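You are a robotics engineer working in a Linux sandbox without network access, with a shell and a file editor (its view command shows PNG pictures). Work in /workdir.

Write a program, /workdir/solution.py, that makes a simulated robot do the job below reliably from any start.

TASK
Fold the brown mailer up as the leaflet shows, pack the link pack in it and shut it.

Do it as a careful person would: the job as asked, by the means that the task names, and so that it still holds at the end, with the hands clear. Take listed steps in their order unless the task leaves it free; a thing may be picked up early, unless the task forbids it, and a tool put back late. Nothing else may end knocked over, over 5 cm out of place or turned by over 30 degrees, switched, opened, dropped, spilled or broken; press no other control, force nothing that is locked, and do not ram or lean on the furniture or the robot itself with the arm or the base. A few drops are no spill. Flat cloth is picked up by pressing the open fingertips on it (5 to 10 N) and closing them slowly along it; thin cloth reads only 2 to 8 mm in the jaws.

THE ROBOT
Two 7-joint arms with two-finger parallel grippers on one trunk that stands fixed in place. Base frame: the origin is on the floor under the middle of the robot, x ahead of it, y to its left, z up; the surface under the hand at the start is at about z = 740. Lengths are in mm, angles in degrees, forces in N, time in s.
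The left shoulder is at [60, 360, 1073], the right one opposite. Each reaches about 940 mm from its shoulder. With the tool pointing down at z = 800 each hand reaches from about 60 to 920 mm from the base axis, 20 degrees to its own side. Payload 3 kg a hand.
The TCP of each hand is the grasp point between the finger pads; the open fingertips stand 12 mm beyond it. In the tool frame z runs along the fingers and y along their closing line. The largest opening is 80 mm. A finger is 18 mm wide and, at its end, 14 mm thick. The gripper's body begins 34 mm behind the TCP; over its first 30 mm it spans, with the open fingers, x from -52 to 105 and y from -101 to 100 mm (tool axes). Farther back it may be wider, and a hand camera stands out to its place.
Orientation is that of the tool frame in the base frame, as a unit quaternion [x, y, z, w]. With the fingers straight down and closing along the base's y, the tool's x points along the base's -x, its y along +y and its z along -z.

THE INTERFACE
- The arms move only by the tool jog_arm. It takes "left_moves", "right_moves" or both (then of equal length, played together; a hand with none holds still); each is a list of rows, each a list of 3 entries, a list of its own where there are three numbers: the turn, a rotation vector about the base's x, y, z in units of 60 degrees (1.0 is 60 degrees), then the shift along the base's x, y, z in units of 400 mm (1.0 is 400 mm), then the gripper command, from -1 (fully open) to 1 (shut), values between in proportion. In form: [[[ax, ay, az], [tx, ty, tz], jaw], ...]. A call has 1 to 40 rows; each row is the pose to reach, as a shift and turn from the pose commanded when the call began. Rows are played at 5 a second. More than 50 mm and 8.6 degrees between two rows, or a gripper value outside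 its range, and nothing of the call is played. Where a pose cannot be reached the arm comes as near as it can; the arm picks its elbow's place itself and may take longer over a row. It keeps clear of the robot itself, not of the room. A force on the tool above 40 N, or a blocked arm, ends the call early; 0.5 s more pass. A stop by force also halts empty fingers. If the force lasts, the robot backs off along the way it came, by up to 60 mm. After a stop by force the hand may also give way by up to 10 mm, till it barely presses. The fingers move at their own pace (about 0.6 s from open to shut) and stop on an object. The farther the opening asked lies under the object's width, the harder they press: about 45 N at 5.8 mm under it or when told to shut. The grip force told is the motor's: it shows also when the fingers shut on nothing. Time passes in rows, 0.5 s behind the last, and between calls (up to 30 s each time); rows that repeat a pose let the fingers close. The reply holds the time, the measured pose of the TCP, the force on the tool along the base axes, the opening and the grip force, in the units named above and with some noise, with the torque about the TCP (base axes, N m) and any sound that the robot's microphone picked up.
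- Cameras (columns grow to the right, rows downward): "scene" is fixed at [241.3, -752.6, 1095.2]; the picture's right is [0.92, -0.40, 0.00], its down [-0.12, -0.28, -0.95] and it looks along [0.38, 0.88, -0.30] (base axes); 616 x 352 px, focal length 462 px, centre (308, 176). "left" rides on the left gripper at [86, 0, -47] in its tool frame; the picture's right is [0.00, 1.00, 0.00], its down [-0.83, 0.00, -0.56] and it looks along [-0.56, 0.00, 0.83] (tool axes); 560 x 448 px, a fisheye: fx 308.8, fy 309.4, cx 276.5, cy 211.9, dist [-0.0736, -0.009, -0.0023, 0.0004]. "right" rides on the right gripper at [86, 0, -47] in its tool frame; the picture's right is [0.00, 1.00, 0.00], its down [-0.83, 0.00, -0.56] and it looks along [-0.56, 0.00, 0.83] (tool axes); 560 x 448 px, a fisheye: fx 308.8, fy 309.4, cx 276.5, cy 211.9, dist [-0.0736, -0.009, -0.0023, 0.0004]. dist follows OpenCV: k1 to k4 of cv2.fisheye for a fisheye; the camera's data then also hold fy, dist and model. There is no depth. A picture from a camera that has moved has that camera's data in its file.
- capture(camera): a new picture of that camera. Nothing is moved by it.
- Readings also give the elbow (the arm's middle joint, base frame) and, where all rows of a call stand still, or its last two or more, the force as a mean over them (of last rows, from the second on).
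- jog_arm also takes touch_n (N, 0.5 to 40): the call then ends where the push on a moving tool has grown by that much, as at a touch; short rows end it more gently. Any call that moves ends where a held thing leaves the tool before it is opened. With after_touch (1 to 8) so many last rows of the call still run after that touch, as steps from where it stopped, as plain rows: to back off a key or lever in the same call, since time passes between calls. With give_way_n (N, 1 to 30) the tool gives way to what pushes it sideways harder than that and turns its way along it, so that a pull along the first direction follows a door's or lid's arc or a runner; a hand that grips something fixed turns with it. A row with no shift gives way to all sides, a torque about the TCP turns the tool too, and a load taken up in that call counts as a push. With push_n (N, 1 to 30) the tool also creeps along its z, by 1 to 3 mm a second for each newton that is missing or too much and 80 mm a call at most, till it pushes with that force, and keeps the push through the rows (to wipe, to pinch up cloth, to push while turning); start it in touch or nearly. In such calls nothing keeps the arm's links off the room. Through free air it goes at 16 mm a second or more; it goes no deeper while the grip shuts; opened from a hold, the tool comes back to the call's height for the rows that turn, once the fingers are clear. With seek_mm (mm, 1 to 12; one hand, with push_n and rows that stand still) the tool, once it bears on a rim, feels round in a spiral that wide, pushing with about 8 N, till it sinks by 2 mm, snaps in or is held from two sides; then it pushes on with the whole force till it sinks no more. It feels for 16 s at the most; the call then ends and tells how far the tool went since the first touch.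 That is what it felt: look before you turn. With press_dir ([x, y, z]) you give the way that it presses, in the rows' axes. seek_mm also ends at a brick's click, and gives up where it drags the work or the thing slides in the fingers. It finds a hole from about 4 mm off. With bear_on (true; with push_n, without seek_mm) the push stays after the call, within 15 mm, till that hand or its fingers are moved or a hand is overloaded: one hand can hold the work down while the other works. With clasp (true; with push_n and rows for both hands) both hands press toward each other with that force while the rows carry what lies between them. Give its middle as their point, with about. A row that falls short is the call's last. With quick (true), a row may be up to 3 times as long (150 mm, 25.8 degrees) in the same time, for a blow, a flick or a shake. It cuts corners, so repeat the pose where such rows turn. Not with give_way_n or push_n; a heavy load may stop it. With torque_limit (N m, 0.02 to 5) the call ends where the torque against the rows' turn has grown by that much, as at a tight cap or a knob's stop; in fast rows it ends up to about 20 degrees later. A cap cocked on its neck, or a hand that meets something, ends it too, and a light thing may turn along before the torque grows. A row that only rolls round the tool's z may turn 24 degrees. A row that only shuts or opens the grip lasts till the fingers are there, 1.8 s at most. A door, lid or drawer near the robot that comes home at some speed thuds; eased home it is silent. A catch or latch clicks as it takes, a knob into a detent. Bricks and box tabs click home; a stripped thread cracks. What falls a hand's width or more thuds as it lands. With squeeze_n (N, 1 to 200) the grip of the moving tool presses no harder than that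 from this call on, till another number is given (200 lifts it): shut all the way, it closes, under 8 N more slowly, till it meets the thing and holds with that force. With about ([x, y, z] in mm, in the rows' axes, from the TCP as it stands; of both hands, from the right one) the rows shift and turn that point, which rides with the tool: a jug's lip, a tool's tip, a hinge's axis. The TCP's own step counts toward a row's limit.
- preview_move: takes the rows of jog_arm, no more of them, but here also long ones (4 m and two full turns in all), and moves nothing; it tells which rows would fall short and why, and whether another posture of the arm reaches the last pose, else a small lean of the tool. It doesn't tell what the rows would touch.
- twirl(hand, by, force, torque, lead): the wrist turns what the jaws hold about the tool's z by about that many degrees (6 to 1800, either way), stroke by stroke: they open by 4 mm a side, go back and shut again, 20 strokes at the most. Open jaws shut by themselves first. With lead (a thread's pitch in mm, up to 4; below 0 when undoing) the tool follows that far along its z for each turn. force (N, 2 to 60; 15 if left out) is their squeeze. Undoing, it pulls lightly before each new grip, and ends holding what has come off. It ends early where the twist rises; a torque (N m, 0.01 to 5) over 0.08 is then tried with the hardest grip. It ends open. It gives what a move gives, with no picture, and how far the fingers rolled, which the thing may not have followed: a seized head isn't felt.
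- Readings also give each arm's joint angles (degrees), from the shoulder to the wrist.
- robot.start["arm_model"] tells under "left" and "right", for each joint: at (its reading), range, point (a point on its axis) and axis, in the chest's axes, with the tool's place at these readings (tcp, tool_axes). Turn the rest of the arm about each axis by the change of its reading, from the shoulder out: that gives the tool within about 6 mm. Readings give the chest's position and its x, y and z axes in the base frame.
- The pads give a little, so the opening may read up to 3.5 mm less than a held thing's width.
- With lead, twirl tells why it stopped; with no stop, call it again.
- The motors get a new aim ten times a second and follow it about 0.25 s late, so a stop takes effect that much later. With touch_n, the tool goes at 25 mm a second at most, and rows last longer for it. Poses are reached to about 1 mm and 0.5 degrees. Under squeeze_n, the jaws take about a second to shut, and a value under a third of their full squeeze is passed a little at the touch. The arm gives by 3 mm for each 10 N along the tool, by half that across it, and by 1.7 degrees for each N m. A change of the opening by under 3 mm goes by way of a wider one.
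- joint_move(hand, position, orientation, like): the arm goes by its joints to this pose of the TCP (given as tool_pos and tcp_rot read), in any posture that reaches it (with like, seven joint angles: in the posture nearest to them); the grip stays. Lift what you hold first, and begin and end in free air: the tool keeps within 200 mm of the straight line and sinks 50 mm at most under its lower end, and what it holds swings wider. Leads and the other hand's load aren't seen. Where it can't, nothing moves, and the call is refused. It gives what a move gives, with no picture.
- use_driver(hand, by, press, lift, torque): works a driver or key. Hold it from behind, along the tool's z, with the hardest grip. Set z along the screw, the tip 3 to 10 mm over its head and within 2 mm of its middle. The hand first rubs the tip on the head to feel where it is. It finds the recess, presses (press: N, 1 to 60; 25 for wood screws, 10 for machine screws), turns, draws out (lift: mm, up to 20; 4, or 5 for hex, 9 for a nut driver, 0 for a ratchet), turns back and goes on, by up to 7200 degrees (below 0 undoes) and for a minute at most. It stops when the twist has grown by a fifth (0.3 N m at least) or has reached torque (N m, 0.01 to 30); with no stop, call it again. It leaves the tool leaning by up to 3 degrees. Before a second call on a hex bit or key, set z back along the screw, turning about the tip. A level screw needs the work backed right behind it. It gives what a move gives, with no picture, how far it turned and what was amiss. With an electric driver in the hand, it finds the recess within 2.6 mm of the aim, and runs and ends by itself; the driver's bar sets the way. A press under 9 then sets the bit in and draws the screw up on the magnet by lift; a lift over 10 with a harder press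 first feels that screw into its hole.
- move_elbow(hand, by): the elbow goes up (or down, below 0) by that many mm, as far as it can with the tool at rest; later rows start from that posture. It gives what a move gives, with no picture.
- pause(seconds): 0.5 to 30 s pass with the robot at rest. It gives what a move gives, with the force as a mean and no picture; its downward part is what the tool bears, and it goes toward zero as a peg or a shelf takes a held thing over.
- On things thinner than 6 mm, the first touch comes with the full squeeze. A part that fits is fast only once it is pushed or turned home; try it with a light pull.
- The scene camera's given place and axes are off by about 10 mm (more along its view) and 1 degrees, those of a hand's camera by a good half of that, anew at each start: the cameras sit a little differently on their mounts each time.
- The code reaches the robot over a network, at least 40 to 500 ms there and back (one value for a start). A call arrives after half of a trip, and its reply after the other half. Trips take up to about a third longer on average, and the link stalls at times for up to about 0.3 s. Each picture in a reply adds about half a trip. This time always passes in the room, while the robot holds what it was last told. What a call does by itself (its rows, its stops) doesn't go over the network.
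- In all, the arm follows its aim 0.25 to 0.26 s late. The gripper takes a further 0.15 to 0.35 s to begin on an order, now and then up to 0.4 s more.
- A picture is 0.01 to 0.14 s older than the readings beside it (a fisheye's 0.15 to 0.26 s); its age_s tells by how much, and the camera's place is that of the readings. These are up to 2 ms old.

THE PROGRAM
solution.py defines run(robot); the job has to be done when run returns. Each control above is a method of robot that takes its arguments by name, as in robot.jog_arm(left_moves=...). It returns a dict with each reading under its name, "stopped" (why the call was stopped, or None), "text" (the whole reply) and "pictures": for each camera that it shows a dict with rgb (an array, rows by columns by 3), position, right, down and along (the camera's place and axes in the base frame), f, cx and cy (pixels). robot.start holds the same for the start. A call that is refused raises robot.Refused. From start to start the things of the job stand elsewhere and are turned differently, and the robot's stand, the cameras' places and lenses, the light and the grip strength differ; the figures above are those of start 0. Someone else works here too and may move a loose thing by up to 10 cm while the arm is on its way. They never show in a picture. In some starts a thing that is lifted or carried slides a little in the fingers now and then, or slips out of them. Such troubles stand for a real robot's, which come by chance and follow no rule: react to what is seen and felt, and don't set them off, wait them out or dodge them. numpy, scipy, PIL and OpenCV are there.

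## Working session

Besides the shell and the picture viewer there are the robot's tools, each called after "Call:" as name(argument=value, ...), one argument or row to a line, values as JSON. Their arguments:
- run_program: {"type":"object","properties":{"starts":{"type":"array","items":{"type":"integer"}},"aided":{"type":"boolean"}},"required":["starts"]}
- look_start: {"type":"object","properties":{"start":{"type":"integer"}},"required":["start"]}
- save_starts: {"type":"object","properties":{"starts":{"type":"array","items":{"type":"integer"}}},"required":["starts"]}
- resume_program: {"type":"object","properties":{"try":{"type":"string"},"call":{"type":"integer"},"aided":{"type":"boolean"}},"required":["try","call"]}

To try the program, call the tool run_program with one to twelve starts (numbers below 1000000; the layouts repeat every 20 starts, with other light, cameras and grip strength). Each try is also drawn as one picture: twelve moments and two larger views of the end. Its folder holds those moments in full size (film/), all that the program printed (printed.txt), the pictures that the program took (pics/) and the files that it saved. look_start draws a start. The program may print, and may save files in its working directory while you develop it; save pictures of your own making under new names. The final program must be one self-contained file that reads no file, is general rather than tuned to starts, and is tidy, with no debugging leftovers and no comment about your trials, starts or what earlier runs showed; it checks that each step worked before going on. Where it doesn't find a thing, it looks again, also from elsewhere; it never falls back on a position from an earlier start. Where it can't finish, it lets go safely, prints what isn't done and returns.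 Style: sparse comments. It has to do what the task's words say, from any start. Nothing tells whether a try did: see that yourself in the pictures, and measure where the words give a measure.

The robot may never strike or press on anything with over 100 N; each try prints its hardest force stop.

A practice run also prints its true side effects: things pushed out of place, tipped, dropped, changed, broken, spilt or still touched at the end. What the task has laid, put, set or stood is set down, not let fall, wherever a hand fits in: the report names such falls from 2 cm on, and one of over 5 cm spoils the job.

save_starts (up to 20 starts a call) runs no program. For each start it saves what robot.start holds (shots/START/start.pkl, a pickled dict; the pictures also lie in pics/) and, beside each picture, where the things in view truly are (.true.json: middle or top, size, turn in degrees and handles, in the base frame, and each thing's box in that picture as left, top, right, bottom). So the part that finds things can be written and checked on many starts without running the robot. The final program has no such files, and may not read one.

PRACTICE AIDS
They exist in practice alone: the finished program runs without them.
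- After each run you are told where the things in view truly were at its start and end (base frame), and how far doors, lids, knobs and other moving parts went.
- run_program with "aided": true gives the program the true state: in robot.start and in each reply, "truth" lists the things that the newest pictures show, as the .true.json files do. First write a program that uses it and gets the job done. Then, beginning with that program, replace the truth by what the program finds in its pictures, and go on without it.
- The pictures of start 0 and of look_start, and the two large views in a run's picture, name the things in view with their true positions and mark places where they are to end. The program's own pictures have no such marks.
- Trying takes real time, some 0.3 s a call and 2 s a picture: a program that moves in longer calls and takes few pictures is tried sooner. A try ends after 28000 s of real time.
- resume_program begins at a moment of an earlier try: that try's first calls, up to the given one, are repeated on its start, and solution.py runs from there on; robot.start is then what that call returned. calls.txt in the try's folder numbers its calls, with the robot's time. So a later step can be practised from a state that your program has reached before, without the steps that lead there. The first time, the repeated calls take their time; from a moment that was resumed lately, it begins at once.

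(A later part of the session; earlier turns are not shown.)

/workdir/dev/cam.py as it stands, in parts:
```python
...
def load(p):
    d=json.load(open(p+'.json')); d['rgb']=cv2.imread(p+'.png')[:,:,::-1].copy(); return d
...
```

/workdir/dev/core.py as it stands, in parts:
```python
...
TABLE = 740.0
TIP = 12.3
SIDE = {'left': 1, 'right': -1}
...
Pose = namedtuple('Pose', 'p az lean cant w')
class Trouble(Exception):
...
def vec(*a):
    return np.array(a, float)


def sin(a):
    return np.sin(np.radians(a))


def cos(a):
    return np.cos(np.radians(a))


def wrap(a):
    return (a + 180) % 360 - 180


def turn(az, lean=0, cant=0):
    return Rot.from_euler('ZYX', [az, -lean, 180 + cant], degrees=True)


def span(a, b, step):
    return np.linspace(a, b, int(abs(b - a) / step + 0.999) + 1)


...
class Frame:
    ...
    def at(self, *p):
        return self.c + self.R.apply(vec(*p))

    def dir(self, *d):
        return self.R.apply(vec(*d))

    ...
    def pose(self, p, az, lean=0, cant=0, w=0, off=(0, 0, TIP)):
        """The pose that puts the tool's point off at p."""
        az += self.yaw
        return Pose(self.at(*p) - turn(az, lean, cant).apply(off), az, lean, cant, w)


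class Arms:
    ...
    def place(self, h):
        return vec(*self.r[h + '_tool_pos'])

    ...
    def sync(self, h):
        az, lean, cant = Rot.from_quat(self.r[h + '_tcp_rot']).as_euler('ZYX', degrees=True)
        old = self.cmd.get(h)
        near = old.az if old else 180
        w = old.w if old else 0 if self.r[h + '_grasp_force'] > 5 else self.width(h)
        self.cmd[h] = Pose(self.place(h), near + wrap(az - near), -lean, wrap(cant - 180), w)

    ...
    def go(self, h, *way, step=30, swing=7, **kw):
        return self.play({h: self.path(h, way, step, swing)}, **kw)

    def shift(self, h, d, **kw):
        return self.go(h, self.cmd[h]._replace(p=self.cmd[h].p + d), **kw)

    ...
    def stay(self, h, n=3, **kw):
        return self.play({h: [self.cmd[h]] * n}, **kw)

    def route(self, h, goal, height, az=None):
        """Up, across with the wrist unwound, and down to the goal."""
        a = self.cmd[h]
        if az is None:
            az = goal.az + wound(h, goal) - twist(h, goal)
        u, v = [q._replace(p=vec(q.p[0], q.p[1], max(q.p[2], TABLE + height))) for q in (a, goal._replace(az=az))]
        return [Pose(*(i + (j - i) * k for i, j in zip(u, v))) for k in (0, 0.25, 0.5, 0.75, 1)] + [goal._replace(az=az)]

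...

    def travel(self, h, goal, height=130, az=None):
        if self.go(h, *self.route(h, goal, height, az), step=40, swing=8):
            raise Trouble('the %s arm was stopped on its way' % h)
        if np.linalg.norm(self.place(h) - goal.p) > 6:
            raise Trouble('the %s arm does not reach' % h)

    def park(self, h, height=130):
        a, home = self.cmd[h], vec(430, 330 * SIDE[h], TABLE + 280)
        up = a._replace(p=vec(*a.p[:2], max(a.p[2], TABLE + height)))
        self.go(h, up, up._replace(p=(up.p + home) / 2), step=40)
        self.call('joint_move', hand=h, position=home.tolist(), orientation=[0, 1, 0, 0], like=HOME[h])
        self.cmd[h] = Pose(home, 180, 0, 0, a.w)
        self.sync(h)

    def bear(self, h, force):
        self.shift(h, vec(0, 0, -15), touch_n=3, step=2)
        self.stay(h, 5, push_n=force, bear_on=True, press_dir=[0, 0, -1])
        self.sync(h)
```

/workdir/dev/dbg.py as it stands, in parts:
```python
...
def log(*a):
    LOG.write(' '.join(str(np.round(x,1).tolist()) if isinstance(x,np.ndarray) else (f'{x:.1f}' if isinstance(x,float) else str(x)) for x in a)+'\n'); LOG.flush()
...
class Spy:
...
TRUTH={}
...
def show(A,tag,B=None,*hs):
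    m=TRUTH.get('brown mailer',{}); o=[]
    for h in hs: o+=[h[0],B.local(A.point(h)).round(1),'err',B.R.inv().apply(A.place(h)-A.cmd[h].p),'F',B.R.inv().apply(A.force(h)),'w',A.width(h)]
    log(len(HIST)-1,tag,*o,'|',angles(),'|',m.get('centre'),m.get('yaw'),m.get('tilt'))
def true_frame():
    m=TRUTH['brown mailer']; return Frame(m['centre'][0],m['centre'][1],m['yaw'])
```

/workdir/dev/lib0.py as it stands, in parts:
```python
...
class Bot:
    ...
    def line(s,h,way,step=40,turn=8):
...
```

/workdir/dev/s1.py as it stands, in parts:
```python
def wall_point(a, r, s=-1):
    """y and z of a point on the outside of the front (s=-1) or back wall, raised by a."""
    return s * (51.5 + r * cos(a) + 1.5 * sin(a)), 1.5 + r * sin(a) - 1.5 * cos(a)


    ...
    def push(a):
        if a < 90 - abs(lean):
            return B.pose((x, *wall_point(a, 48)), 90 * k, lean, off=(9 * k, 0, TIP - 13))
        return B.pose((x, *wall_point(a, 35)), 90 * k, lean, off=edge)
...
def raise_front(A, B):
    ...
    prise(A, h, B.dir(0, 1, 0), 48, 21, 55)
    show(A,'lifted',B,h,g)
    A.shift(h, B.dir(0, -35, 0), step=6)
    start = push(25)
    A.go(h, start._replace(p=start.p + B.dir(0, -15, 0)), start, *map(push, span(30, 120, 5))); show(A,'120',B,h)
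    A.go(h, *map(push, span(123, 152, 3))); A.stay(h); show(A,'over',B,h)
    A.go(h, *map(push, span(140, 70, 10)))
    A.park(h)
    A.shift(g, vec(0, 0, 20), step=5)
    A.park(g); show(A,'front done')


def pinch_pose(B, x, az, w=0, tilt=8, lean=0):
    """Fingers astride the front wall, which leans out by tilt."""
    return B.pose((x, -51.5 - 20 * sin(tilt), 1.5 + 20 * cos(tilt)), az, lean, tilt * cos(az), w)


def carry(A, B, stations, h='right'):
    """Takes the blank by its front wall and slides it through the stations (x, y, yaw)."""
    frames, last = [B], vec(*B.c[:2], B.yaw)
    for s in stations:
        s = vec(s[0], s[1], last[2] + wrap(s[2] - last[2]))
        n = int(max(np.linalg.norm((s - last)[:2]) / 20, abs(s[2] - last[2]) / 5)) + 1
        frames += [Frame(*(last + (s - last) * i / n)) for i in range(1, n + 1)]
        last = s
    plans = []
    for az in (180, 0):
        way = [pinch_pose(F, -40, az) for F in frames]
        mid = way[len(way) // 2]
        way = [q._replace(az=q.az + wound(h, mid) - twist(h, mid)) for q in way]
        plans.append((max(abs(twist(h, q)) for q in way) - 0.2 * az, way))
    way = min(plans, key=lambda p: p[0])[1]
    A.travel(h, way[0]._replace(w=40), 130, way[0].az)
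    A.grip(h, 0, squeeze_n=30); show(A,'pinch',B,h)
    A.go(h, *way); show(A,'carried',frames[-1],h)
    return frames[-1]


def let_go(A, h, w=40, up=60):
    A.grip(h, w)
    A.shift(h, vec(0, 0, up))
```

```bash
cd /workdir; ./lg 2
```

```text
== 026_start0
plan -8 left 25 -1 True
9 table l [24.4, -114.1, 0.2] err [0.0, 0.0, 0.0] F [-0.3, 0.5, 0.3] w 0.0 |  | [512.0, -82.0, 741.0] 119.0 0
11 hold r [-24.3, 15.5, 8.6] err [0.0, 0.0, 0.0] F [0.4, 3.1, 29.5] w 80.0 |  | [512.0, -82.0, 741.0] 119.0 0
   N 9.4 [9.5, 2.2, 0.3] 
   N 15.5 [13.8, 7.1, -0.3] fw=2
   N 20.5 [18.2, 9.5, 0.8] fw=2
18 lifted l [25.2, -86.8, 39.8] err [0.8, -6.3, 5.2] F [2.5, -11.1, 9.0] w 0.0 r [-24.4, 16.6, 8.4] err [-0.2, 1.1, -0.2] F [-1.9, 6.5, 28.9] w 80.0 | fw=53 | [510.0, -82.0, 741.0] 120.0 0
20 120 l [24.5, -44.0, 31.5] err [-0.5, -0.2, 2.1] F [-1.8, -3.2, 3.2] w 0.0 | fw=115 | [510.0, -82.0, 741.0] 120.0 0
22 over l [24.3, -30.8, 21.7] err [-0.7, -1.0, 5.6] F [1.2, -1.9, 10.0] w 0.0 | fw=141 lfe=-14 rfe=-14 | [510.0, -82.0, 741.0] 120.0 0
28 front done | fw=77 | [510.0, -82.0, 742.0] 120.0 0
31 pinch r [-40.4, -54.1, 22.4] err [-0.3, 0.2, 1.1] F [-0.2, 0.1, 3.2] w 2.4 | fw=82 | [510.0, -82.0, 742.0] 120.0 0
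32 carried r [-40.8, -54.4, 22.1] err [-0.7, -0.1, 0.8] F [0.1, 1.3, 4.2] w 2.4 | fw=82 | [511.0, -90.0, 742.0] 180.0 0
37 end | fw=77 | [511.0, -90.0, 742.0] 180.0 0
== 026_start16
plan -39 left -25 -1 True
9 table l [-24.7, -113.5, 0.2] err [0.0, 0.0, 0.0] F [-0.1, -0.3, 0.3] w 0.1 |  | [464.0, -106.0, 741.0] -148.0 0
11 hold r [26.8, 13.8, 8.6] err [0.0, 0.0, 0.0] F [6.9, -3.0, 27.3] w 79.9 |  | [464.0, -106.0, 741.0] -148.0 0
   N 8.6 [-4.4, 7.4, 1.9] 
   N 21.1 [-10.3, 18.4, 7.3] 
16 lifted l [-26.6, -88.4, 38.1] err [-1.8, -6.0, 3.5] F [-2.8, -12.9, 10.7] w 0.1 r [26.5, 15.8, 8.5] err [-0.2, 2.0, -0.1] F [6.9, 1.1, 27.6] w 79.9 | fw=50 | [466.0, -107.0, 741.0] -149.0 0
18 120 l [-25.4, -45.0, 30.6] err [-0.4, -1.2, 1.1] F [1.3, -2.9, 2.1] w 0.1 | fw=113 | [466.0, -107.0, 741.0] -149.0 0
20 over l [-25.8, -31.1, 20.8] err [-0.7, -1.4, 4.6] F [-0.9, -5.4, 7.8] w 0.1 | fw=142 lfe=-14 rfe=-14 | [466.0, -107.0, 741.0] -149.0 0
26 front done | fw=76 | [466.0, -107.0, 742.0] -149.0 0
29 pinch r [-38.6, -55.6, 19.4] err [1.4, -1.4, -1.9] F [-0.1, 0.5, -0.3] w 2.8 | fw=82 | [466.0, -106.0, 742.0] -149.0 0
30 carried r [-39.9, -53.7, 21.4] err [0.1, 0.5, 0.1] F [0.0, 0.6, 0.1] w 2.8 | fw=81 | [468.0, -91.0, 743.0] -180.0 1
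35 end | fw=76 | [469.0, -90.0, 742.0] 180.0 0
```

```bash
cd /workdir
python3 - <<'E'
s=open('dev/s1.py').read()
s=s.replace("def carry(A, B, stations, h='right'):","def carry(A, B, stations, h, x=0):").replace("pinch_pose(F, -40, az)","pinch_pose(F, x, az)").replace("tilt=8","tilt=12")
open('dev/s1.py','w').write(s)
E
cat > dev/s2.py <<'E'
def about(q, point, axis, angle):
    """The pose q turned about a line."""
    R = Rot.from_rotvec(axis * angle, degrees=True)
    az, lean, cant = (R * turn(*q[1:4])).as_euler('ZYX', degrees=True)
    return Pose(point + R.apply(q.p - point), q.az + wrap(az - q.az), -lean, wrap(cant - 180), q.w)


def raise_back(A, B):
    """The left hand has the front wall; the lid lies to the right."""
    edge = (9, 0, TIP)

    def under(a, r, x=0):
        return B.pose((x, *wall_point(a, r, 1)), -90, 50, off=edge)
    low = A.cmd['left']
    high = about(low, B.at(0, -51.5, 0), B.dir(1, 0, 0), 20)
    high = high._replace(p=high.p + vec(0, 0, 20))
    A.travel('right', B.pose((0, 275, 16), -90, 50, off=edge))
    A.go('left', high, step=5, swing=3); A.stay('left'); A.robot.capture(camera='scene'); show(A,'tilted',B,'left'); log(TRUTH['tuck flap']['centre'])
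    A.go('right', B.pose((0, 234, 16), -90, 50, off=edge), step=10)
    A.go('left', low, step=5, swing=3); show(A,'lowered',B,'left','right')
    let_go(A, 'left'); show(A,'free',B,'left','right'); log(TRUTH['tuck flap']['centre'])
    A.travel('left', B.pose((0, -15, 20), -90, w=60), 90)
    A.shift('left', vec(0, 0, -8))
    A.bear('left', 20); show(A,'hold',B,'left','right')
    for a, r in ((15, 180), (30, 178), (45, 170), (55, 155), (65, 145)):
        A.go('right', under(a, r), step=10); A.stay('right'); show(A,a,B,'right')
    A.go('right', under(45, 170), under(25, 178), step=15); show(A,'back',B,'right')
    A.shift('left', vec(0, 0, 20), step=5)
    A.travel('left', B.pose((168, 0, 10), 0, w=56), 90)
    A.bear('left', 28); show(A,'hold',B,'left','right')
    for a, r in ((45, 170), (60, 150), (75, 120), (90, 105), (105, 90), (120, 60), (130, 42), (140, 38), (146, 38), (152, 38)):
        A.go('right', under(a, r), step=10); A.stay('right'); show(A,a,B,'right')
    A.go('right', under(120, 60), under(100, 100), under(70, 130), step=15)
    A.shift('right', B.dir(0, 60, 0))
    A.park('right')
    A.shift('left', vec(0, 0, 20), step=5)
    A.park('left'); show(A,'back done')
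E
cat > dev/e14.py <<'E'
def run(robot):
    A=Arms(Spy(robot)); A.robot.capture(camera='scene'); B=true_frame()
    B=carry(A,B,[(B.c[0],-90,B.yaw),(B.c[0],-90,180)],'left')
    raise_back(A,B); A.robot.capture(camera='scene'); show(A,'end')
E
./mk core dbg s1 s2 e14; sed -n '24,30p' runs/026_start16/calls.txt
```

```text
24 56.0 s jog_arm
25 58.1 s jog_arm
26 60.0 s joint_move
27 60.2 s capture
28 64.3 s jog_arm
29 65.7 s jog_arm
30 68.2 s jog_arm
```

Call:
resume_program(
  try="026_start16",
  call=26,
  aided=true,
)

```text
start 16: the program crashed; ended at 118 s after 29 calls; force stops 0; side effects: mailer right inner is still touched; picture: runs/027_start16/film.png
truly, at the start (base frame, mm): brown mailer middle [464.0, -106.0, 741.0], turned -148.0 degrees; link pack middle [446.0, 184.0, 755.0], turned -1.0 degrees; brown mailer inside top [466.0, -109.0, 743.0], turned -148.0 degrees; brown mailer right lid wing middle [468.0, -281.0, 741.0], turned to 0.0 degrees (shut 90.0, open 0.0); brown mailer tuck flap middle [580.0, -293.0, 741.0], turned to -0.0 degrees (shut 90.0, open 0.0); brown mailer lid middle [543.0, -233.0, 741.0], turned to -0.0 degrees (shut 90.0, open 0.0); brown mailer right back ear middle [416.0, -222.0, 741.0], turned to 0.0 degrees (shut 90.0, open 0.0); brown mailer back wall middle [504.0, -170.0, 741.0], turned to -0.0 degrees (shut 90.0, open 0.0); brown mailer left lid wing middle [619.0, -187.0, 741.0], turned to 0.0 degrees (shut 90.0, open 0.0); brown mailer right outer wall middle [373.0, -162.0, 741.0], turned to -0.0 degrees (shut 90.0, open 0.0); brown mailer right wall top middle [350.0, -177.0, 741.0], turned to -0.0 degrees (shut 90.0, open 0.0); brown mailer left back ear middle [590.0, -115.0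, 741.0], turned to 0.0 degrees (shut 90.0, open 0.0); brown mailer right inner wall middle [327.0, -191.0, 741.0], turned to 0.0 degrees (shut 90.0, open 0.0); brown mailer left front ear middle [512.0, 11.0, 741.0], turned to -0.0 degrees (shut 90.0, open 0.0); brown mailer left outer wall middle [556.0, -49.0, 741.0], turned to -0.0 degrees (shut 90.0, open 0.0); brown mailer right front ear middle [339.0, -96.0, 741.0], turned to -0.0 degrees (shut 90.0, open 0.0)
truly, at the end (base frame, mm): brown mailer middle [467.0, -91.0, 742.0], turned 180.0 degrees; link pack middle [446.0, 184.0, 755.0], turned -1.0 degrees; brown mailer inside top [467.0, -95.0, 743.0], turned 180.0 degrees; brown mailer right inner wall middle [306.0, -91.0, 741.0], turned to 0.2 degrees (shut 90.0, open 0.0); brown mailer right wall top middle [333.0, -91.0, 742.0], turned to -0.1 degrees (shut 90.0, open 0.0); brown mailer right outer wall middle [360.0, -91.0, 742.0], turned to -0.1 degrees (shut 90.0, open 0.0); brown mailer tuck flap middle [467.0, -311.0, 742.0], turned to -0.0 degrees (shut 90.0, open 0.0); brown mailer right front ear middle [366.0, -33.0, 763.0], turned to -2.5 degrees (shut 90.0, open 0.0); brown mailer right back ear middle [365.0, -165.0, 742.0], turned to 0.1 degrees (shut 90.0, open 0.0); brown mailer lid middle [467.0, -240.0, 742.0], turned to 0.2 degrees (shut 90.0, open 0.0); brown mailer right lid wing middle [378.0, -241.0, 742.0], turned to 0.0 degrees (shut 90.0, open 0.0); brown mailer left lid wing middle [556.0, -242.0, 742.0], turned to 0.3 degrees (shut 90.0, open 0.0); brown mailer back wall middle [467.0, -167.0, 742.0], turned to 0.0 degrees (shut 90.0, open 0.0); brown mailer front wall middle [468.0, -34.0, 765.0], turned to 76.8 degrees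 (shut 90.0, open 0.0); brown mailer left back ear middle [569.0, -165.0, 742.0], turned to 0.5 degrees (shut 90.0, open 0.0); brown mailer left outer wall middle [575.0, -91.0, 742.0], turned to 0.4 degrees (shut 90.0, open 0.0)
truly, parts that move: brown mailer right lid wing turns from 90 (shut) to 0 (open) degrees: 0 at the start, 0 to 0 on the way, 0 at the end; brown mailer tuck flap turns from 90 (shut) to 0 (open) degrees: -0 at the start, -0 to -0 on the way, -0 at the end; brown mailer lid turns from 90 (shut) to 0 (open) degrees: -0 at the start, -0 to 0.3 on the way, 0.2 at the end; brown mailer right back ear turns from 90 (shut) to 0 (open) degrees: 0 at the start, 0 to 0.1 on the way, 0.1 at the end; brown mailer back wall turns from 90 (shut) to 0 (open) degrees: -0 at the start, -0 to 0.1 on the way, 0 at the end; brown mailer left lid wing turns from 90 (shut) to 0 (open) degrees: 0 at the start, 0 to 0.3 on the way, 0.3 at the end; brown mailer right outer wall turns from 90 (shut) to 0 (open) degrees: -0 at the start, -0.1 to 0.1 on the way, -0.1 at the end; brown mailer right wall top turns from 90 (shut) to 0 (open) degrees: -0 at the start, -0.1 to -0 on the way, -0.1 at the end
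Traceback (most recent call last):
  File "solution.py", line 362, in run
    raise_back(A,B); A.robot.capture(camera='scene'); show(A,'end')
    ~~~~~~~~~~^^^^^
  File "solution.py", line 350, in raise_back
    A.travel('left', B.pose((168, 0, 10), 0, w=56), 90)
    ~~~~~~~~^^^^^^^^^^^^^^^^^^^^^^^^^^^^^^^^^^^^^^^^^^^
  File "solution.py", line 179, in travel
    raise Trouble('the %s arm does not reach' % h)
<run_path>.Trouble: the left arm does not reach
```

```bash
cd /workdir; ./lg; ./clr - 20
```

```text
3 pinch l [0.1, -56.6, 22.3] err [0.2, -0.9, 1.2] F [0.1, 0.3, 0.8] w 2.5 | fw=78 lfe=-2 rfe=-2 | [467.0, -107.0, 741.0] -149.0 0
4 carried l [0.6, -56.6, 22.3] err [0.7, -1.0, 1.2] F [2.3, -0.0, 3.3] w 2.5 | fw=78 lfe=-2 rfe=-2 | [467.0, -89.0, 741.0] -179.0 0
8 tilted l [-0.2, -62.9, 38.2] err [-0.1, -0.3, -0.1] F [-0.2, 0.0, -0.5] w 2.5 | fw=55 lfe=-2 rfe=-2 | [467.0, -90.0, 757.0] -180.0 4
[467.0, -309.0, 743.0]
10 lowered l [-0.0, -55.7, 22.5] err [0.0, 0.0, 1.4] F [-1.0, -0.2, 2.1] w 2.5 r [1.2, 240.9, 10.1] err [1.1, 1.1, 1.0] F [-0.3, -0.9, 0.1] w 0.0 | fw=78 lfe=-2 rfe=-2 | [467.0, -90.0, 742.0] 180.0 0
12 free l [0.1, -56.2, 81.2] err [0.2, -0.6, 0.1] F [0.8, 0.4, -1.8] w 39.7 r [1.0, 240.8, 10.0] err [0.9, 1.0, 0.9] F [0.2, 0.2, -0.2] w 0.0 | fw=77 lfe=-2 rfe=-2 | [467.0, -90.0, 742.0] 180.0 0
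[466.0, -310.0, 742.0]
16 hold l [0.4, -15.1, 2.7] err [0.0, 0.0, 0.0] F [5.4, -7.0, 20.0] w 59.7 r [0.4, 240.5, 10.6] err [0.3, 0.7, 1.5] F [-0.0, -0.7, -0.3] w 0.0 | fw=77 lfe=-2 rfe=-2 | [467.0, -90.0, 741.0] 180.0 0
18 15 r [0.4, 231.7, 41.1] err [0.3, 0.1, 1.3] F [-0.6, 0.4, -0.2] w 0.0 | fw=77 lfe=-2 rfe=-2 | [467.0, -90.0, 741.0] 180.0 0
20 30 r [-0.1, 212.9, 83.5] err [-0.2, 0.7, 1.2] F [-0.1, 0.6, 0.0] w 0.0 | fw=77 lfe=-2 rfe=-2 | [467.0, -90.0, 741.0] 180.0 0
22 45 r [0.7, 180.4, 115.5] err [0.6, 1.8, 1.7] F [-0.5, -0.2, 0.4] w 0.0 | fw=77 lfe=-2 rfe=-2 | [467.0, -91.0, 741.0] 180.0 0
24 55 r [1.8, 148.5, 121.5] err [1.7, 1.1, 0.8] F [-0.6, 0.5, 0.7] w 0.0 | fw=77 lfe=-2 rfe=-2 | [467.0, -91.0, 741.0] 180.0 0
26 65 r [2.2, 120.4, 127.5] err [2.1, 0.5, 2.1] F [-0.3, -0.4, -0.1] w 0.0 | fw=77 lfe=-2 rfe=-2 | [467.0, -91.0, 741.0] 180.0 0
27 back r [1.8, 221.3, 70.0] err [1.7, 2.0, 1.5] F [-0.6, -0.2, 0.6] w 0.0 | fw=77 lfe=-2 rfe=-2 | [467.0, -91.0, 741.0] 180.0 0
5:R:bbox-t:table 4.9
```

```bash
cd /workdir; python3 - <<'E'
import pickle,numpy as np,glob
H=pickle.load(open(sorted(glob.glob('/workdir/runs/*'))[-1]+'/hist.pkl','rb'))
for i in (2,4,13,16,28,29):
    r=H[i]; print(i,r['tag'],r['left_tool_pos'],r['left_tcp_rot'],r['left_joint angles'],r['left_elbow'],r['right_joint angles'],r.get('stopped'))
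E
./view - 29 '200,25;270,20;180,85' 3 0.5
```

```text
2 jog_arm [436.3, -57.2, 774.9] [0.958, 0.267, 0.03, 0.099] [34.8, 32.4, 9.9, 129.7, -18.1, 7.1, -88.4] [246.4, 210.3, 1293.8] [5.9, -27.6, -1.4, 154.4, -0.6, 53.4, 5.0] None
4 jog_arm [466.3, -30.8, 774.3] [0.995, 0.003, 0.003, 0.105] [12.3, 36.3, 26.3, 127.0, -23.6, 13.6, -124.0] [291.4, 274.1, 1284.7] [5.9, -27.6, -1.4, 154.4, -0.6, 53.4, 5.0] None
13 jog_arm [466.6, -73.6, 773.4] [0.707, 0.707, 0.002, -0.002] [40.8, 36.3, 5.7, 115.5, -7.5, 28.8, -38.0] [246.7, 185.8, 1278.5] [-7.4, 28.8, -4.8, 137.8, 68.8, 56.1, 15.8] None
16 jog_arm [466.6, -74.9, 755.0] [0.708, 0.706, 0.001, -0.001] [41.0, 38.9, 5.5, 114.5, -8.0, 27.2, -37.7] [250.7, 179.9, 1268.8] [-7.4, 28.8, -4.8, 137.8, 68.8, 56.1, 15.8] None
28 jog_arm [467.3, -74.6, 766.6] [0.708, 0.707, 0.002, -0.002] [40.7, 37.3, 5.8, 115.0, -7.9, 28.3, -37.7] [245.6, 187.6, 1276.4] [-5.7, 17.8, -4.4, 143.1, 66.3, 57.0, 22.8] None
29 jog_arm [298.5, -91.4, 755.4] [-0.001, 1.0, -0.001, -0.001] [67.1, 30.3, -3.9, 132.5, 7.1, 17.4, 56.9] [152.9, 148.1, 1304.7] [-5.7, 17.8, -4.4, 143.1, 66.3, 57.0, 22.9] None
29 LR [] [(-0.4, 'L:f+', 'c:right inner wall'), (-0.3, 'L:f-', 'c:right inner wall')]
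```

View /workdir/dev/t.png

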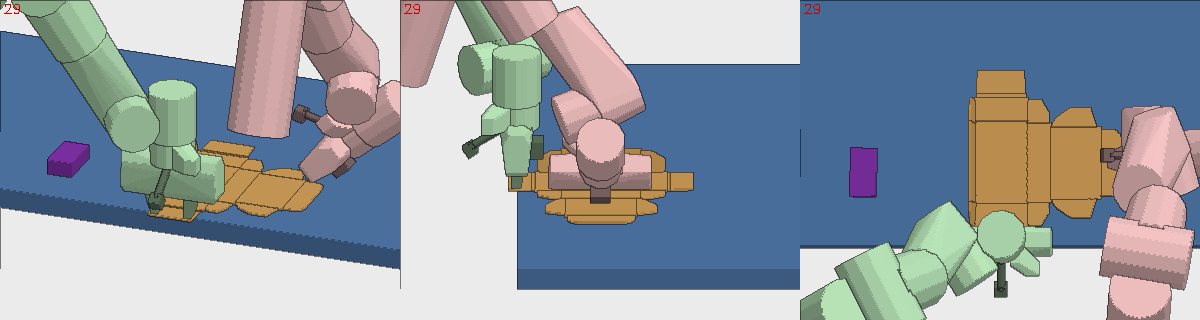

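```bash
cd /workdir
python3 - <<'E'
s=open('dev/core.py').read()
a=s.index("    def travel("); b=s.index("    def park(")
s=s[:a]+'''    def rise(self, h, height):
        a = self.cmd[h]
        if a.p[2] < TABLE + height - 1:
            self.go(h, a._replace(p=a.p + vec(0, 0, min(15, TABLE + height - a.p[2]))), a._replace(p=vec(*a.p[:2], TABLE + height)), step=40)
        self.sync(h)

    def travel(self, h, goal, height=130, az=None):
        self.rise(h, height)
        if self.go(h, *self.route(h, goal, height, az), step=40, swing=8):
            raise Trouble('the %s arm was stopped on its way' % h)
        self.sync(h)
        if np.linalg.norm(self.place(h) - goal.p) > 6:
            raise Trouble('the %s arm does not reach' % h)

'''+s[b:]
s=s.replace("""        a, home = self.cmd[h], vec(430, 330 * SIDE[h], TABLE + 280)
        up = a._replace(p=vec(*a.p[:2], max(a.p[2], TABLE + height)))
        self.go(h, up, up._replace(p=(up.p + home) / 2), step=40)
""","""        self.rise(h, height)
        a, home = self.cmd[h], vec(430, 330 * SIDE[h], TABLE + 280)
        self.shift(h, (home - a.p) / 2, step=40)
""")
open('dev/core.py','w').write(s)
s=open('dev/s2.py').read()
s=s.replace("B.dir(1, 0, 0), 20)","B.dir(1, 0, 0), 25)").replace("vec(0, 0, 20))\n    A.travel('right'","vec(0, 0, 50))\n    A.travel('right'").replace("    A.shift('left', vec(0, 0, 20), step=5)\n","")
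open('dev/s2.py','w').write(s)
s=open('dev/s1.py').read()
s=s.replace("    A.shift(g, vec(0, 0, 20), step=5)\n","")
open('dev/s1.py','w').write(s)
E
./mk core dbg s1 s2 e14
```

```text
(no output)
```

Call:
resume_program(
  try="026_start16",
  call=26,
  aided=true,
)

```text
start 16: the program ran to its end; ended at 165 s after 60 calls; force stops 0; side effects: none; picture: runs/028_start16/film.png
truly, at the start (base frame, mm): brown mailer middle [464.0, -106.0, 741.0], turned -148.0 degrees; link pack middle [446.0, 184.0, 755.0], turned -1.0 degrees; brown mailer inside top [466.0, -109.0, 743.0], turned -148.0 degrees; brown mailer right lid wing middle [468.0, -281.0, 741.0], turned to 0.0 degrees (shut 90.0, open 0.0); brown mailer tuck flap middle [580.0, -293.0, 741.0], turned to -0.0 degrees (shut 90.0, open 0.0); brown mailer lid middle [543.0, -233.0, 741.0], turned to -0.0 degrees (shut 90.0, open 0.0); brown mailer right back ear middle [416.0, -222.0, 741.0], turned to 0.0 degrees (shut 90.0, open 0.0); brown mailer back wall middle [504.0, -170.0, 741.0], turned to -0.0 degrees (shut 90.0, open 0.0); brown mailer left lid wing middle [619.0, -187.0, 741.0], turned to 0.0 degrees (shut 90.0, open 0.0); brown mailer right outer wall middle [373.0, -162.0, 741.0], turned to -0.0 degrees (shut 90.0, open 0.0); brown mailer right wall top middle [350.0, -177.0, 741.0], turned to -0.0 degrees (shut 90.0, open 0.0); brown mailer left back ear middle [590.0, -115.0, 741.0], turned to 0.0 degrees (shut 90.0, open 0.0); brown mailer right inner wall middle [327.0, -191.0, 741.0], turned to 0.0 degrees (shut 90.0, open 0.0); brown mailer left front ear middle [512.0, 11.0, 741.0], turned to -0.0 degrees (shut 90.0, open 0.0); brown mailer left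 outer wall middle [556.0, -49.0, 741.0], turned to -0.0 degrees (shut 90.0, open 0.0); brown mailer right front ear middle [339.0, -96.0, 741.0], turned to -0.0 degrees (shut 90.0, open 0.0)
truly, at the end (base frame, mm): brown mailer middle [468.0, -87.0, 742.0], turned 180.0 degrees; link pack middle [446.0, 184.0, 755.0], turned -1.0 degrees; brown mailer inside top [468.0, -91.0, 743.0], turned 180.0 degrees; brown mailer tuck flap middle [468.0, -127.0, 868.0], turned to -4.5 degrees (shut 90.0, open 0.0); brown mailer right lid wing middle [382.0, -166.0, 810.0], turned to -32.1 degrees (shut 90.0, open 0.0); brown mailer lid middle [468.0, -159.0, 805.0], turned to 94.1 degrees (shut 90.0, open 0.0); brown mailer left lid wing middle [555.0, -166.0, 810.0], turned to -32.3 degrees (shut 90.0, open 0.0); brown mailer back wall middle [468.0, -161.0, 751.0], turned to 24.0 degrees (shut 90.0, open 0.0); brown mailer right back ear middle [366.0, -159.0, 751.0], turned to 0.0 degrees (shut 90.0, open 0.0); brown mailer left back ear middle [570.0, -159.0, 751.0], turned to 0.1 degrees (shut 90.0, open 0.0); brown mailer right outer wall middle [361.0, -87.0, 742.0], turned to 0.0 degrees (shut 90.0, open 0.0); brown mailer right wall top middle [334.0, -87.0, 742.0], turned to -0.4 degrees (shut 90.0, open 0.0); brown mailer right inner wall middle [307.0, -87.0, 741.0], turned to 0.4 degrees (shut 90.0, open 0.0); brown mailer left outer wall middle [576.0, -87.0, 742.0], turned to 0.5 degrees (shut 90.0, open 0.0); brown mailer front wall middle [468.0, -24.0, 762.0], turned to 61.3 degrees (shut 90.0, open 0.0); brown mailer right front ear middle [366.0, -24.0, 761.0], turned to -2.5 degrees (shut 90.0, open 0.0)
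truly, parts that move: brown mailer right lid wing turns from 90 (shut) to 0 (open) degrees: 0 at the start, -67.1 to 0.1 on the way, -32.1 at the end; brown mailer tuck flap turns from 90 (shut) to 0 (open) degrees: -0 at the start, -17.5 to 4.3 on the way, -4.5 at the end; brown mailer lid turns from 90 (shut) to 0 (open) degrees: -0 at the start, -0 to 157.3 on the way, 94.1 at the end; brown mailer right back ear turns from 90 (shut) to 0 (open) degrees: 0 at the start, 0 to 0.1 on the way, 0 at the end; brown mailer back wall turns from 90 (shut) to 0 (open) degrees: -0 at the start, -0 to 49.6 on the way, 24 at the end; brown mailer left lid wing turns from 90 (shut) to 0 (open) degrees: 0 at the start, -67.8 to 0.1 on the way, -32.3 at the end; brown mailer right outer wall turns from 90 (shut) to 0 (open) degrees: -0 at the start, -0 to 0.2 on the way, 0 at the end; brown mailer right wall top turns from 90 (shut) to 0 (open) degrees: -0 at the start, -0.5 to -0 on the way, -0.4 at the end
```

```bash
cd /workdir; ./lg; ./clr - 20
```

```text
3 pinch l [0.0, -56.6, 21.9] err [-0.1, 0.1, 0.0] F [0.3, 1.7, 0.3] w 2.7 | fw=78 lfe=-2 rfe=-2 | [467.0, -107.0, 742.0] -149.0 0
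4 carried l [0.0, -54.9, 22.0] err [0.1, 0.8, 0.9] F [0.5, -1.4, 6.6] w 2.7 | fw=78 lfe=-2 rfe=-2 | [468.0, -91.0, 741.0] -180.0 0
8 tilted l [0.5, -63.9, 66.4] err [0.5, 0.3, -1.0] F [-0.2, 0.1, -0.6] w 2.7 | fw=50 lfe=-2 rfe=-2 | [466.0, -90.0, 787.0] 180.0 3
[465.0, -309.0, 774.0]
10 lowered l [-0.4, -55.3, 21.8] err [-0.3, 0.3, 0.7] F [1.0, -0.8, 2.7] w 2.7 r [-0.1, 239.9, 9.9] err [0.0, 0.1, 0.8] F [-1.3, -0.1, -0.1] w 0.2 | fw=81 lfe=-2 rfe=-2 | [468.0, -91.0, 744.0] -180.0 3
12 free l [-0.3, -56.2, 80.6] err [-0.3, -0.5, -0.5] F [-0.1, -0.1, -0.3] w 39.7 r [-0.1, 239.8, 9.8] err [-0.1, -0.0, 0.7] F [-0.2, -0.5, -0.4] w 0.2 | fw=77 lfe=-2 rfe=-2 | [467.0, -89.0, 744.0] 180.0 3
[466.0, -308.0, 761.0]
16 hold l [-0.7, -14.0, 2.8] err [0.0, 0.0, 0.0] F [6.4, -6.1, 19.6] w 60.1 r [0.1, 239.8, 10.1] err [0.2, -0.0, 1.0] F [0.3, 0.3, -0.7] w 0.2 | bw=4 fw=77 lfe=-2 l=3 rfe=-2 | [468.0, -86.0, 741.0] 180.0 0
18 15 r [-0.5, 231.4, 40.9] err [-0.4, -0.2, 1.1] F [-0.8, -0.6, -0.7] w 0.2 | bw=9 fw=77 lfe=-2 l=8 rfe=-2 tf=2 | [468.0, -86.0, 741.0] 180.0 0
20 30 r [-0.3, 212.8, 83.2] err [-0.2, 0.6, 0.9] F [0.6, 3.0, 0.7] w 0.2 | bw=18 fw=77 lfe=-2 l=15 rfe=-2 tf=4 | [468.0, -86.0, 741.0] 180.0 0
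22 45 r [0.1, 179.8, 114.7] err [0.2, 1.2, 0.9] F [-1.0, 1.6, -0.8] w 0.2 | bw=28 fw=77 lfe=-2 l=21 rfe=-2 tf=4 | [468.0, -87.0, 741.0] 180.0 0
24 55 r [0.9, 147.9, 121.4] err [1.0, 0.5, 0.7] F [0.2, 0.7, -0.9] w 0.2 | bw=39 fw=77 lfe=-2 l=21 rfe=-2 tf=3 | [468.0, -87.0, 741.0] 180.0 0
26 65 r [1.2, 119.7, 126.5] err [1.3, -0.2, 1.1] F [-0.5, 1.1, 0.0] w 0.2 | bw=50 fw=77 lfe=-2 l=21 rfe=-2 tf=2 | [468.0, -87.0, 741.0] 180.0 0
27 back r [1.4, 219.7, 69.7] err [1.5, 0.4, 1.2] F [1.1, -0.5, 0.6] w 0.2 | bw=22 fw=77 lfe=-2 l=9 rfe=-2 tf=2 | [468.0, -87.0, 741.0] 180.0 0
31 hold l [168.5, 0.8, 2.7] err [0.0, 0.0, 0.0] F [5.8, -9.4, 27.0] w 55.9 r [1.6, 219.6, 69.7] err [1.6, 0.3, 1.2] F [-0.9, 0.2, 0.4] w 0.2 | bw=22 fw=77 lfe=-2 l=9 rfe=-2 | [468.0, -87.0, 742.0] 180.0 0
33 45 r [1.5, 178.8, 114.6] err [1.5, 0.2, 0.8] F [0.3, 1.1, -0.6] w 0.2 | bw=35 fw=77 lfe=-2 l=13 rfe=-2 | [468.0, -87.0, 742.0] 180.0 0
35 60 r [1.8, 134.0, 124.9] err [1.8, 0.4, 1.1] F [0.8, 0.7, -0.2] w 0.2 | bw=47 fw=77 lfe=-2 l=17 rfe=-2 | [468.0, -87.0, 742.0] 180.0 0
37 75 r [1.3, 90.4, 112.9] err [1.4, 0.6, 2.8] F [-0.9, 1.0, 4.0] w 0.2 | bw=23 fw=77 lfe=-2 l=72 rfe=-2 | [468.0, -87.0, 741.0] 180.0 0
39 90 r [1.3, 58.7, 101.4] err [1.4, -0.1, 1.8] F [-0.1, 1.1, 1.8] w 0.2 | bw=37 fw=77 lfe=-2 l=78 rfe=-2 | [468.0, -87.0, 741.0] 180.0 0
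41 105 r [1.3, 36.4, 84.1] err [1.4, 0.9, 2.2] F [-1.3, 0.9, 0.7] w 0.2 | bw=37 fw=77 lfe=-2 l=98 rfe=-2 | [468.0, -87.0, 741.0] -180.0 0
43 120 r [1.5, 28.7, 49.6] err [1.5, 0.1, 2.3] F [-0.3, -0.8, 4.7] w 0.2 | bw=24 fw=77 lfe=-2 lW=-2 l=137 rfe=-2 rW=-2 | [468.0, -87.0, 741.0] -180.0 0
45 130 r [-0.0, 26.4, 36.5] err [-0.0, -4.9, 8.6] F [1.0, -9.5, 24.4] w 0.2 | bw=40 fw=77 lfe=-2 lW=-17 l=144 rfe=-2 rW=-17 | [468.0, -87.0, 741.0] 180.0 0
47 140 r [-0.0, 25.4, 31.1] err [-0.0, -3.6, 10.7] F [3.3, -6.9, 31.1] w 0.2 | bw=45 fw=61 lfe=-2 lW=-28 l=148 rfe=-2 rW=-28 tf=-8 | [468.0, -87.0, 741.0] 180.0 0
49 146 r [0.1, 26.6, 28.5] err [0.1, 0.1, 11.3] F [2.1, -1.2, 30.8] w 0.2 | bw=43 fw=61 lfe=-2 lW=-44 l=152 rfe=-2 rW=-44 tf=-12 | [468.0, -87.0, 741.0] 180.0 0
51 152 r [-1.1, 25.9, 24.1] err [-1.1, 1.5, 10.3] F [1.5, 1.9, 30.6] w 0.2 | bw=38 fw=61 lfe=-2 lW=-68 l=157 rfe=-2 rW=-67 tf=-14 | [468.0, -87.0, 741.0] 180.0 0
59 back done | bw=24 fw=61 lfe=-2 lW=-32 l=94 rfe=-2 rW=-32 tf=-4 | [468.0, -87.0, 742.0] 180.0 0
60 end | bw=24 fw=61 lfe=-2 lW=-32 l=94 rfe=-2 rW=-32 tf=-4 | [468.0, -87.0, 742.0] 180.0 0
5:R:bbox-t:table 5.4; 50:R:body-c:lid 6.9; 50:R:body-c:back wall 7.6; 50:R:body-c:right back ear 8.5; 50:R:body-c:left back ear 9.6; 51:R:bbox-c:lid 3.9; 51:R:body-c:right lid wing -2.4; 51:R:body-c:left lid wing -1.9; 51:R:bbox-c:back wall 4.4
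```

```bash
cd /workdir
python3 - <<'E'
s=open('dev/s2.py').read()
a=s.index("    for a, r in ((15, 180)")
s=s[:a]+'''    A.go('right', *[under(a, 180, 50) for a in (15, 25, 35, 42)], step=10); show(A,1,B,'right')
    A.go('right', under(25, 180, 55), under(14, 178, 58), under(14, 150, 58), step=10); show(A,'u',B,'right')
    A.go('right', *[under(a, 150 + a / 20, 58) for a in span(20, 66, 10)], step=10); show(A,2,B,'right')
    A.go('right', under(45, 152, 62), under(28, 150, 66), under(28, 114, 70), step=10); show(A,'u',B,'right')
    A.travel('left', B.pose((160, 0, 10), 0, w=56), 90)
    A.bear('left', 28); show(A,'hold',B,'left','right')
    for a, r, L in ((40, 114, 70), (55, 114, 70), (70, 114, 70), (85, 114, 70), (100, 114, 70), (110, 100, 70), (118, 70, 65), (124, 42, 60), (135, 39, 55), (142, 39, 50), (148, 39, 50), (153, 39, 50)):
        A.go('right', under(a, r, L), step=10); A.stay('right'); show(A,a,B,'right')
    A.go('right', under(120, 45, 60), under(105, 110, 70), under(70, 120, 70), step=15)
    A.shift('right', B.dir(0, 60, 0))
    A.park('right')
    A.park('left'); show(A,'back done')
'''
s=s.replace('''    def under(a, r, x=0):
        return B.pose((x, *wall_point(a, r, 1)), -90, 50, off=edge)
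''','''    def under(a, r, lean):
        y, z = wall_point(a, r, 1)
        off = 9 * abs(sin(a + lean))
        return B.pose((0, y + off * sin(a), z - off * cos(a)), -90, lean)
''')
open('dev/s2.py','w').write(s)
E
./mk core dbg s1 s2 e14
```

```text
(no output)
```

Call:
resume_program(
  try="026_start16",
  call=26,
  aided=true,
)

```text
start 16: the program ran to its end; ended at 169 s after 57 calls; force stops 0; side effects: none; picture: runs/029_start16/film.png
truly, at the start (base frame, mm): brown mailer middle [464.0, -106.0, 741.0], turned -148.0 degrees; link pack middle [446.0, 184.0, 755.0], turned -1.0 degrees; brown mailer inside top [466.0, -109.0, 743.0], turned -148.0 degrees; brown mailer right lid wing middle [468.0, -281.0, 741.0], turned to 0.0 degrees (shut 90.0, open 0.0); brown mailer tuck flap middle [580.0, -293.0, 741.0], turned to -0.0 degrees (shut 90.0, open 0.0); brown mailer lid middle [543.0, -233.0, 741.0], turned to -0.0 degrees (shut 90.0, open 0.0); brown mailer right back ear middle [416.0, -222.0, 741.0], turned to 0.0 degrees (shut 90.0, open 0.0); brown mailer back wall middle [504.0, -170.0, 741.0], turned to -0.0 degrees (shut 90.0, open 0.0); brown mailer left lid wing middle [619.0, -187.0, 741.0], turned to 0.0 degrees (shut 90.0, open 0.0); brown mailer right outer wall middle [373.0, -162.0, 741.0], turned to -0.0 degrees (shut 90.0, open 0.0); brown mailer right wall top middle [350.0, -177.0, 741.0], turned to -0.0 degrees (shut 90.0, open 0.0); brown mailer left back ear middle [590.0, -115.0, 741.0], turned to 0.0 degrees (shut 90.0, open 0.0); brown mailer right inner wall middle [327.0, -191.0, 741.0], turned to 0.0 degrees (shut 90.0, open 0.0); brown mailer left front ear middle [512.0, 11.0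, 741.0], turned to -0.0 degrees (shut 90.0, open 0.0); brown mailer left outer wall middle [556.0, -49.0, 741.0], turned to -0.0 degrees (shut 90.0, open 0.0); brown mailer right front ear middle [339.0, -96.0, 741.0], turned to -0.0 degrees (shut 90.0, open 0.0)
truly, at the end (base frame, mm): brown mailer middle [470.0, -86.0, 742.0], turned -180.0 degrees; link pack middle [446.0, 184.0, 755.0], turned -1.0 degrees; brown mailer inside top [470.0, -90.0, 743.0], turned -180.0 degrees; brown mailer tuck flap middle [470.0, -164.0, 908.0], turned to 1.3 degrees (shut 90.0, open 0.0); brown mailer right lid wing middle [382.0, -156.0, 839.0], turned to -6.1 degrees (shut 90.0, open 0.0); brown mailer lid middle [470.0, -154.0, 838.0], turned to 1.4 degrees (shut 90.0, open 0.0); brown mailer left lid wing middle [560.0, -153.0, 839.0], turned to 0.0 degrees (shut 90.0, open 0.0); brown mailer back wall middle [470.0, -142.0, 765.0], turned to 80.0 degrees (shut 90.0, open 0.0); brown mailer right back ear middle [368.0, -143.0, 764.0], turned to -0.7 degrees (shut 90.0, open 0.0); brown mailer left back ear middle [572.0, -141.0, 764.0], turned to -0.7 degrees (shut 90.0, open 0.0); brown mailer right outer wall middle [362.0, -87.0, 742.0], turned to -0.2 degrees (shut 90.0, open 0.0); brown mailer right wall top middle [335.0, -87.0, 741.0], turned to 0.1 degrees (shut 90.0, open 0.0); brown mailer right inner wall middle [309.0, -88.0, 742.0], turned to 0.7 degrees (shut 90.0, open 0.0); brown mailer front wall middle [470.0, -30.0, 765.0], turned to 76.6 degrees (shut 90.0, open 0.0); brown mailer left outer wall middle [577.0, -86.0, 742.0], turned to 0.3 degrees (shut 90.0, open 0.0); brown mailer right front ear middle [368.0, -30.0, 763.0], turned to -2.5 degrees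 (shut 90.0, open 0.0)
truly, parts that move: brown mailer right lid wing turns from 90 (shut) to 0 (open) degrees: 0 at the start, -20.4 to 0 on the way, -6.1 at the end; brown mailer tuck flap turns from 90 (shut) to 0 (open) degrees: -0 at the start, -0 to 3.2 on the way, 1.3 at the end; brown mailer lid turns from 90 (shut) to 0 (open) degrees: -0 at the start, -6 to 12.4 on the way, 1.4 at the end; brown mailer right back ear turns from 90 (shut) to 0 (open) degrees: 0 at the start, -8.6 to 0.1 on the way, -0.7 at the end; brown mailer back wall turns from 90 (shut) to 0 (open) degrees: -0 at the start, -0 to 140.6 on the way, 80 at the end; brown mailer left lid wing turns from 90 (shut) to 0 (open) degrees: 0 at the start, 0 to 0 on the way, 0 at the end; brown mailer right outer wall turns from 90 (shut) to 0 (open) degrees: -0 at the start, -2 to 0.4 on the way, -0.2 at the end; brown mailer right wall top turns from 90 (shut) to 0 (open) degrees: -0 at the start, -0.7 to 1.4 on the way, 0.1 at the end
```

```bash
cd /workdir; ./lg | tail -n +7 | cut -c1-200; ./clr - 24
```

```text
[468.0, -309.0, 762.0]
16 hold l [-1.3, -15.2, 2.8] err [0.0, 0.0, 0.0] F [6.4, -5.5, 19.1] w 59.7 r [-0.3, 239.4, 9.7] err [-0.3, -0.4, 0.7] F [0.4, 0.3, -0.6] w 0.0 | bw=4 fw=77 lfe=-2 l=3 rfe=-2 | [468.0, -88.0, 741.0] -
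17 1 r [-0.1, 192.2, 114.1] err [-0.1, -0.1, 0.0] F [0.1, 1.0, -1.4] w 0.0 | bw=32 fw=77 lfe=-2 l=12 rfe=-2 tf=3 | [468.0, -88.0, 741.0] -180.0 0
18 u r [-0.1, 199.4, 27.9] err [-0.1, -0.1, -0.0] F [-0.8, -1.2, -0.2] w 0.0 | bw=16 fw=77 lfe=-2 l=3 rfe=-2 tf=2 | [468.0, -88.0, 741.0] -180.0 0
19 2 r [0.4, 121.8, 139.3] err [0.4, -0.3, 1.5] F [0.5, 1.0, -0.5] w 0.0 | bw=58 fw=77 lfe=-2 l=11 rfe=-2 tf=2 | [468.0, -88.0, 741.0] -180.0 0
20 u r [-0.4, 157.2, 45.9] err [-0.3, 0.1, 0.2] F [-0.1, -0.1, -0.1] w 0.0 | bw=27 fw=77 lfe=-2 rfe=-2 | [468.0, -88.0, 741.0] -180.0 0
24 hold l [159.4, 1.8, 2.8] err [0.0, 0.0, 0.0] F [5.4, -10.0, 27.2] w 55.7 r [-0.2, 157.2, 46.1] err [-0.2, 0.1, 0.4] F [-0.3, -0.2, -0.3] w 0.0 | bw=27 fw=77 lfe=-2 rfe=-2 | [468.0, -88.0, 742.0] -1
26 40 r [-0.9, 145.4, 67.7] err [-0.9, 0.1, 0.6] F [-0.5, 0.0, -1.8] w 0.0 | bw=37 fw=77 lfe=-2 l=3 rfe=-2 | [468.0, -88.0, 744.0] -179.0 1
28 55 r [-0.9, 124.5, 88.2] err [-0.8, 0.3, -1.5] F [-0.2, 1.4, -0.4] w 0.0 | bw=49 fw=77 lfe=-2 l=6 rfe=-2 | [468.0, -88.0, 744.0] -179.0 1
30 70 r [-0.2, 97.4, 105.4] err [-0.2, 0.0, -0.6] F [1.1, 1.0, -1.1] w 0.0 | bw=63 fw=77 lfe=-2 l=8 rfe=-2 riw=2 row=-2 | [468.0, -88.0, 746.0] -179.0 1
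32 85 r [0.3, 66.7, 114.6] err [0.3, -0.1, 0.1] F [0.3, 1.1, -1.4] w 0.0 | bw=79 fw=77 lfe=-2 l=8 rfe=-2 riw=2 row=-2 | [468.0, -87.0, 746.0] -179.0 1
34 100 r [-0.6, 33.6, 115.2] err [-0.6, -1.2, 1.0] F [0.5, 0.9, 0.2] w 0.0 | bw=95 fw=77 lfe=-2 l=7 rfe=-2 riw=2 row=-2 | [468.0, -87.0, 745.0] -179.0 1
36 110 r [0.5, 19.2, 95.7] err [0.6, 0.4, -0.2] F [-0.8, 1.5, 1.1] w 0.0 | bw=105 fw=77 lfe=-2 l=6 rfe=-2 | [468.0, -87.0, 742.0] -179.0 0
38 118 r [0.9, 21.5, 65.6] err [0.9, 1.1, 1.4] F [-0.2, 3.6, 5.2] w 0.0 | bw=114 fw=77 lfe=-2 rfe=-2 rW=-17 | [468.0, -87.0, 741.0] -179.0 0
40 124 r [0.2, 31.1, 38.5] err [0.2, 1.3, 1.0] F [-0.4, 2.2, 4.6] w 0.0 | bw=118 fw=77 lfe=-2 l=-2 rfe=-2 rW=-16 | [468.0, -87.0, 741.0] -179.0 0
42 135 r [0.0, 27.4, 33.5] err [0.1, 1.2, 2.3] F [0.4, 3.4, 7.7] w 0.0 | bw=126 fw=77 lfe=-2 l=-6 rfe=-2 rW=-18 | [468.0, -87.0, 741.0] -179.0 0
44 142 r [-0.2, 25.0, 30.8] err [-0.1, 2.1, 2.7] F [-0.9, 4.5, 8.2] w 0.0 | bw=132 fw=77 lfe=-2 l=-6 rfe=-2 rW=-19 | [468.0, -87.0, 741.0] -179.0 0
46 148 r [0.0, 23.0, 28.6] err [0.1, 2.3, 2.9] F [0.0, 3.7, 10.8] w 0.0 | bw=137 fw=77 lbe=-3 lfe=-2 l=-6 rbe=-3 rfe=-2 rW=-20 | [468.0, -87.0, 741.0] -179.0 0
48 153 r [-0.1, 21.7, 27.2] err [-0.1, 2.5, 3.6] F [1.2, 5.4, 12.7] w 0.0 | bw=141 fw=77 lbe=-9 lfe=-2 l=-5 rbe=-9 rfe=-2 rW=-20 | [468.0, -87.0, 741.0] -179.0 0
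56 back done | bw=80 fw=77 lfe=-2 rfe=-2 rW=-6 | [470.0, -86.0, 742.0] -180.0 0
57 end | bw=80 fw=77 lfe=-2 rfe=-2 rW=-6 | [470.0, -86.0, 742.0] -180.0 0
6:R:bbox-t:table 4.8; 22:R:body-c:tuck flap -4.2; 35:L:l7-c:right lid wing 5.0; 35:L:bbox-c:right lid wing -1.7
```

```bash
cd /workdir
python3 dev/lay.py
```

```text
(no output)
```

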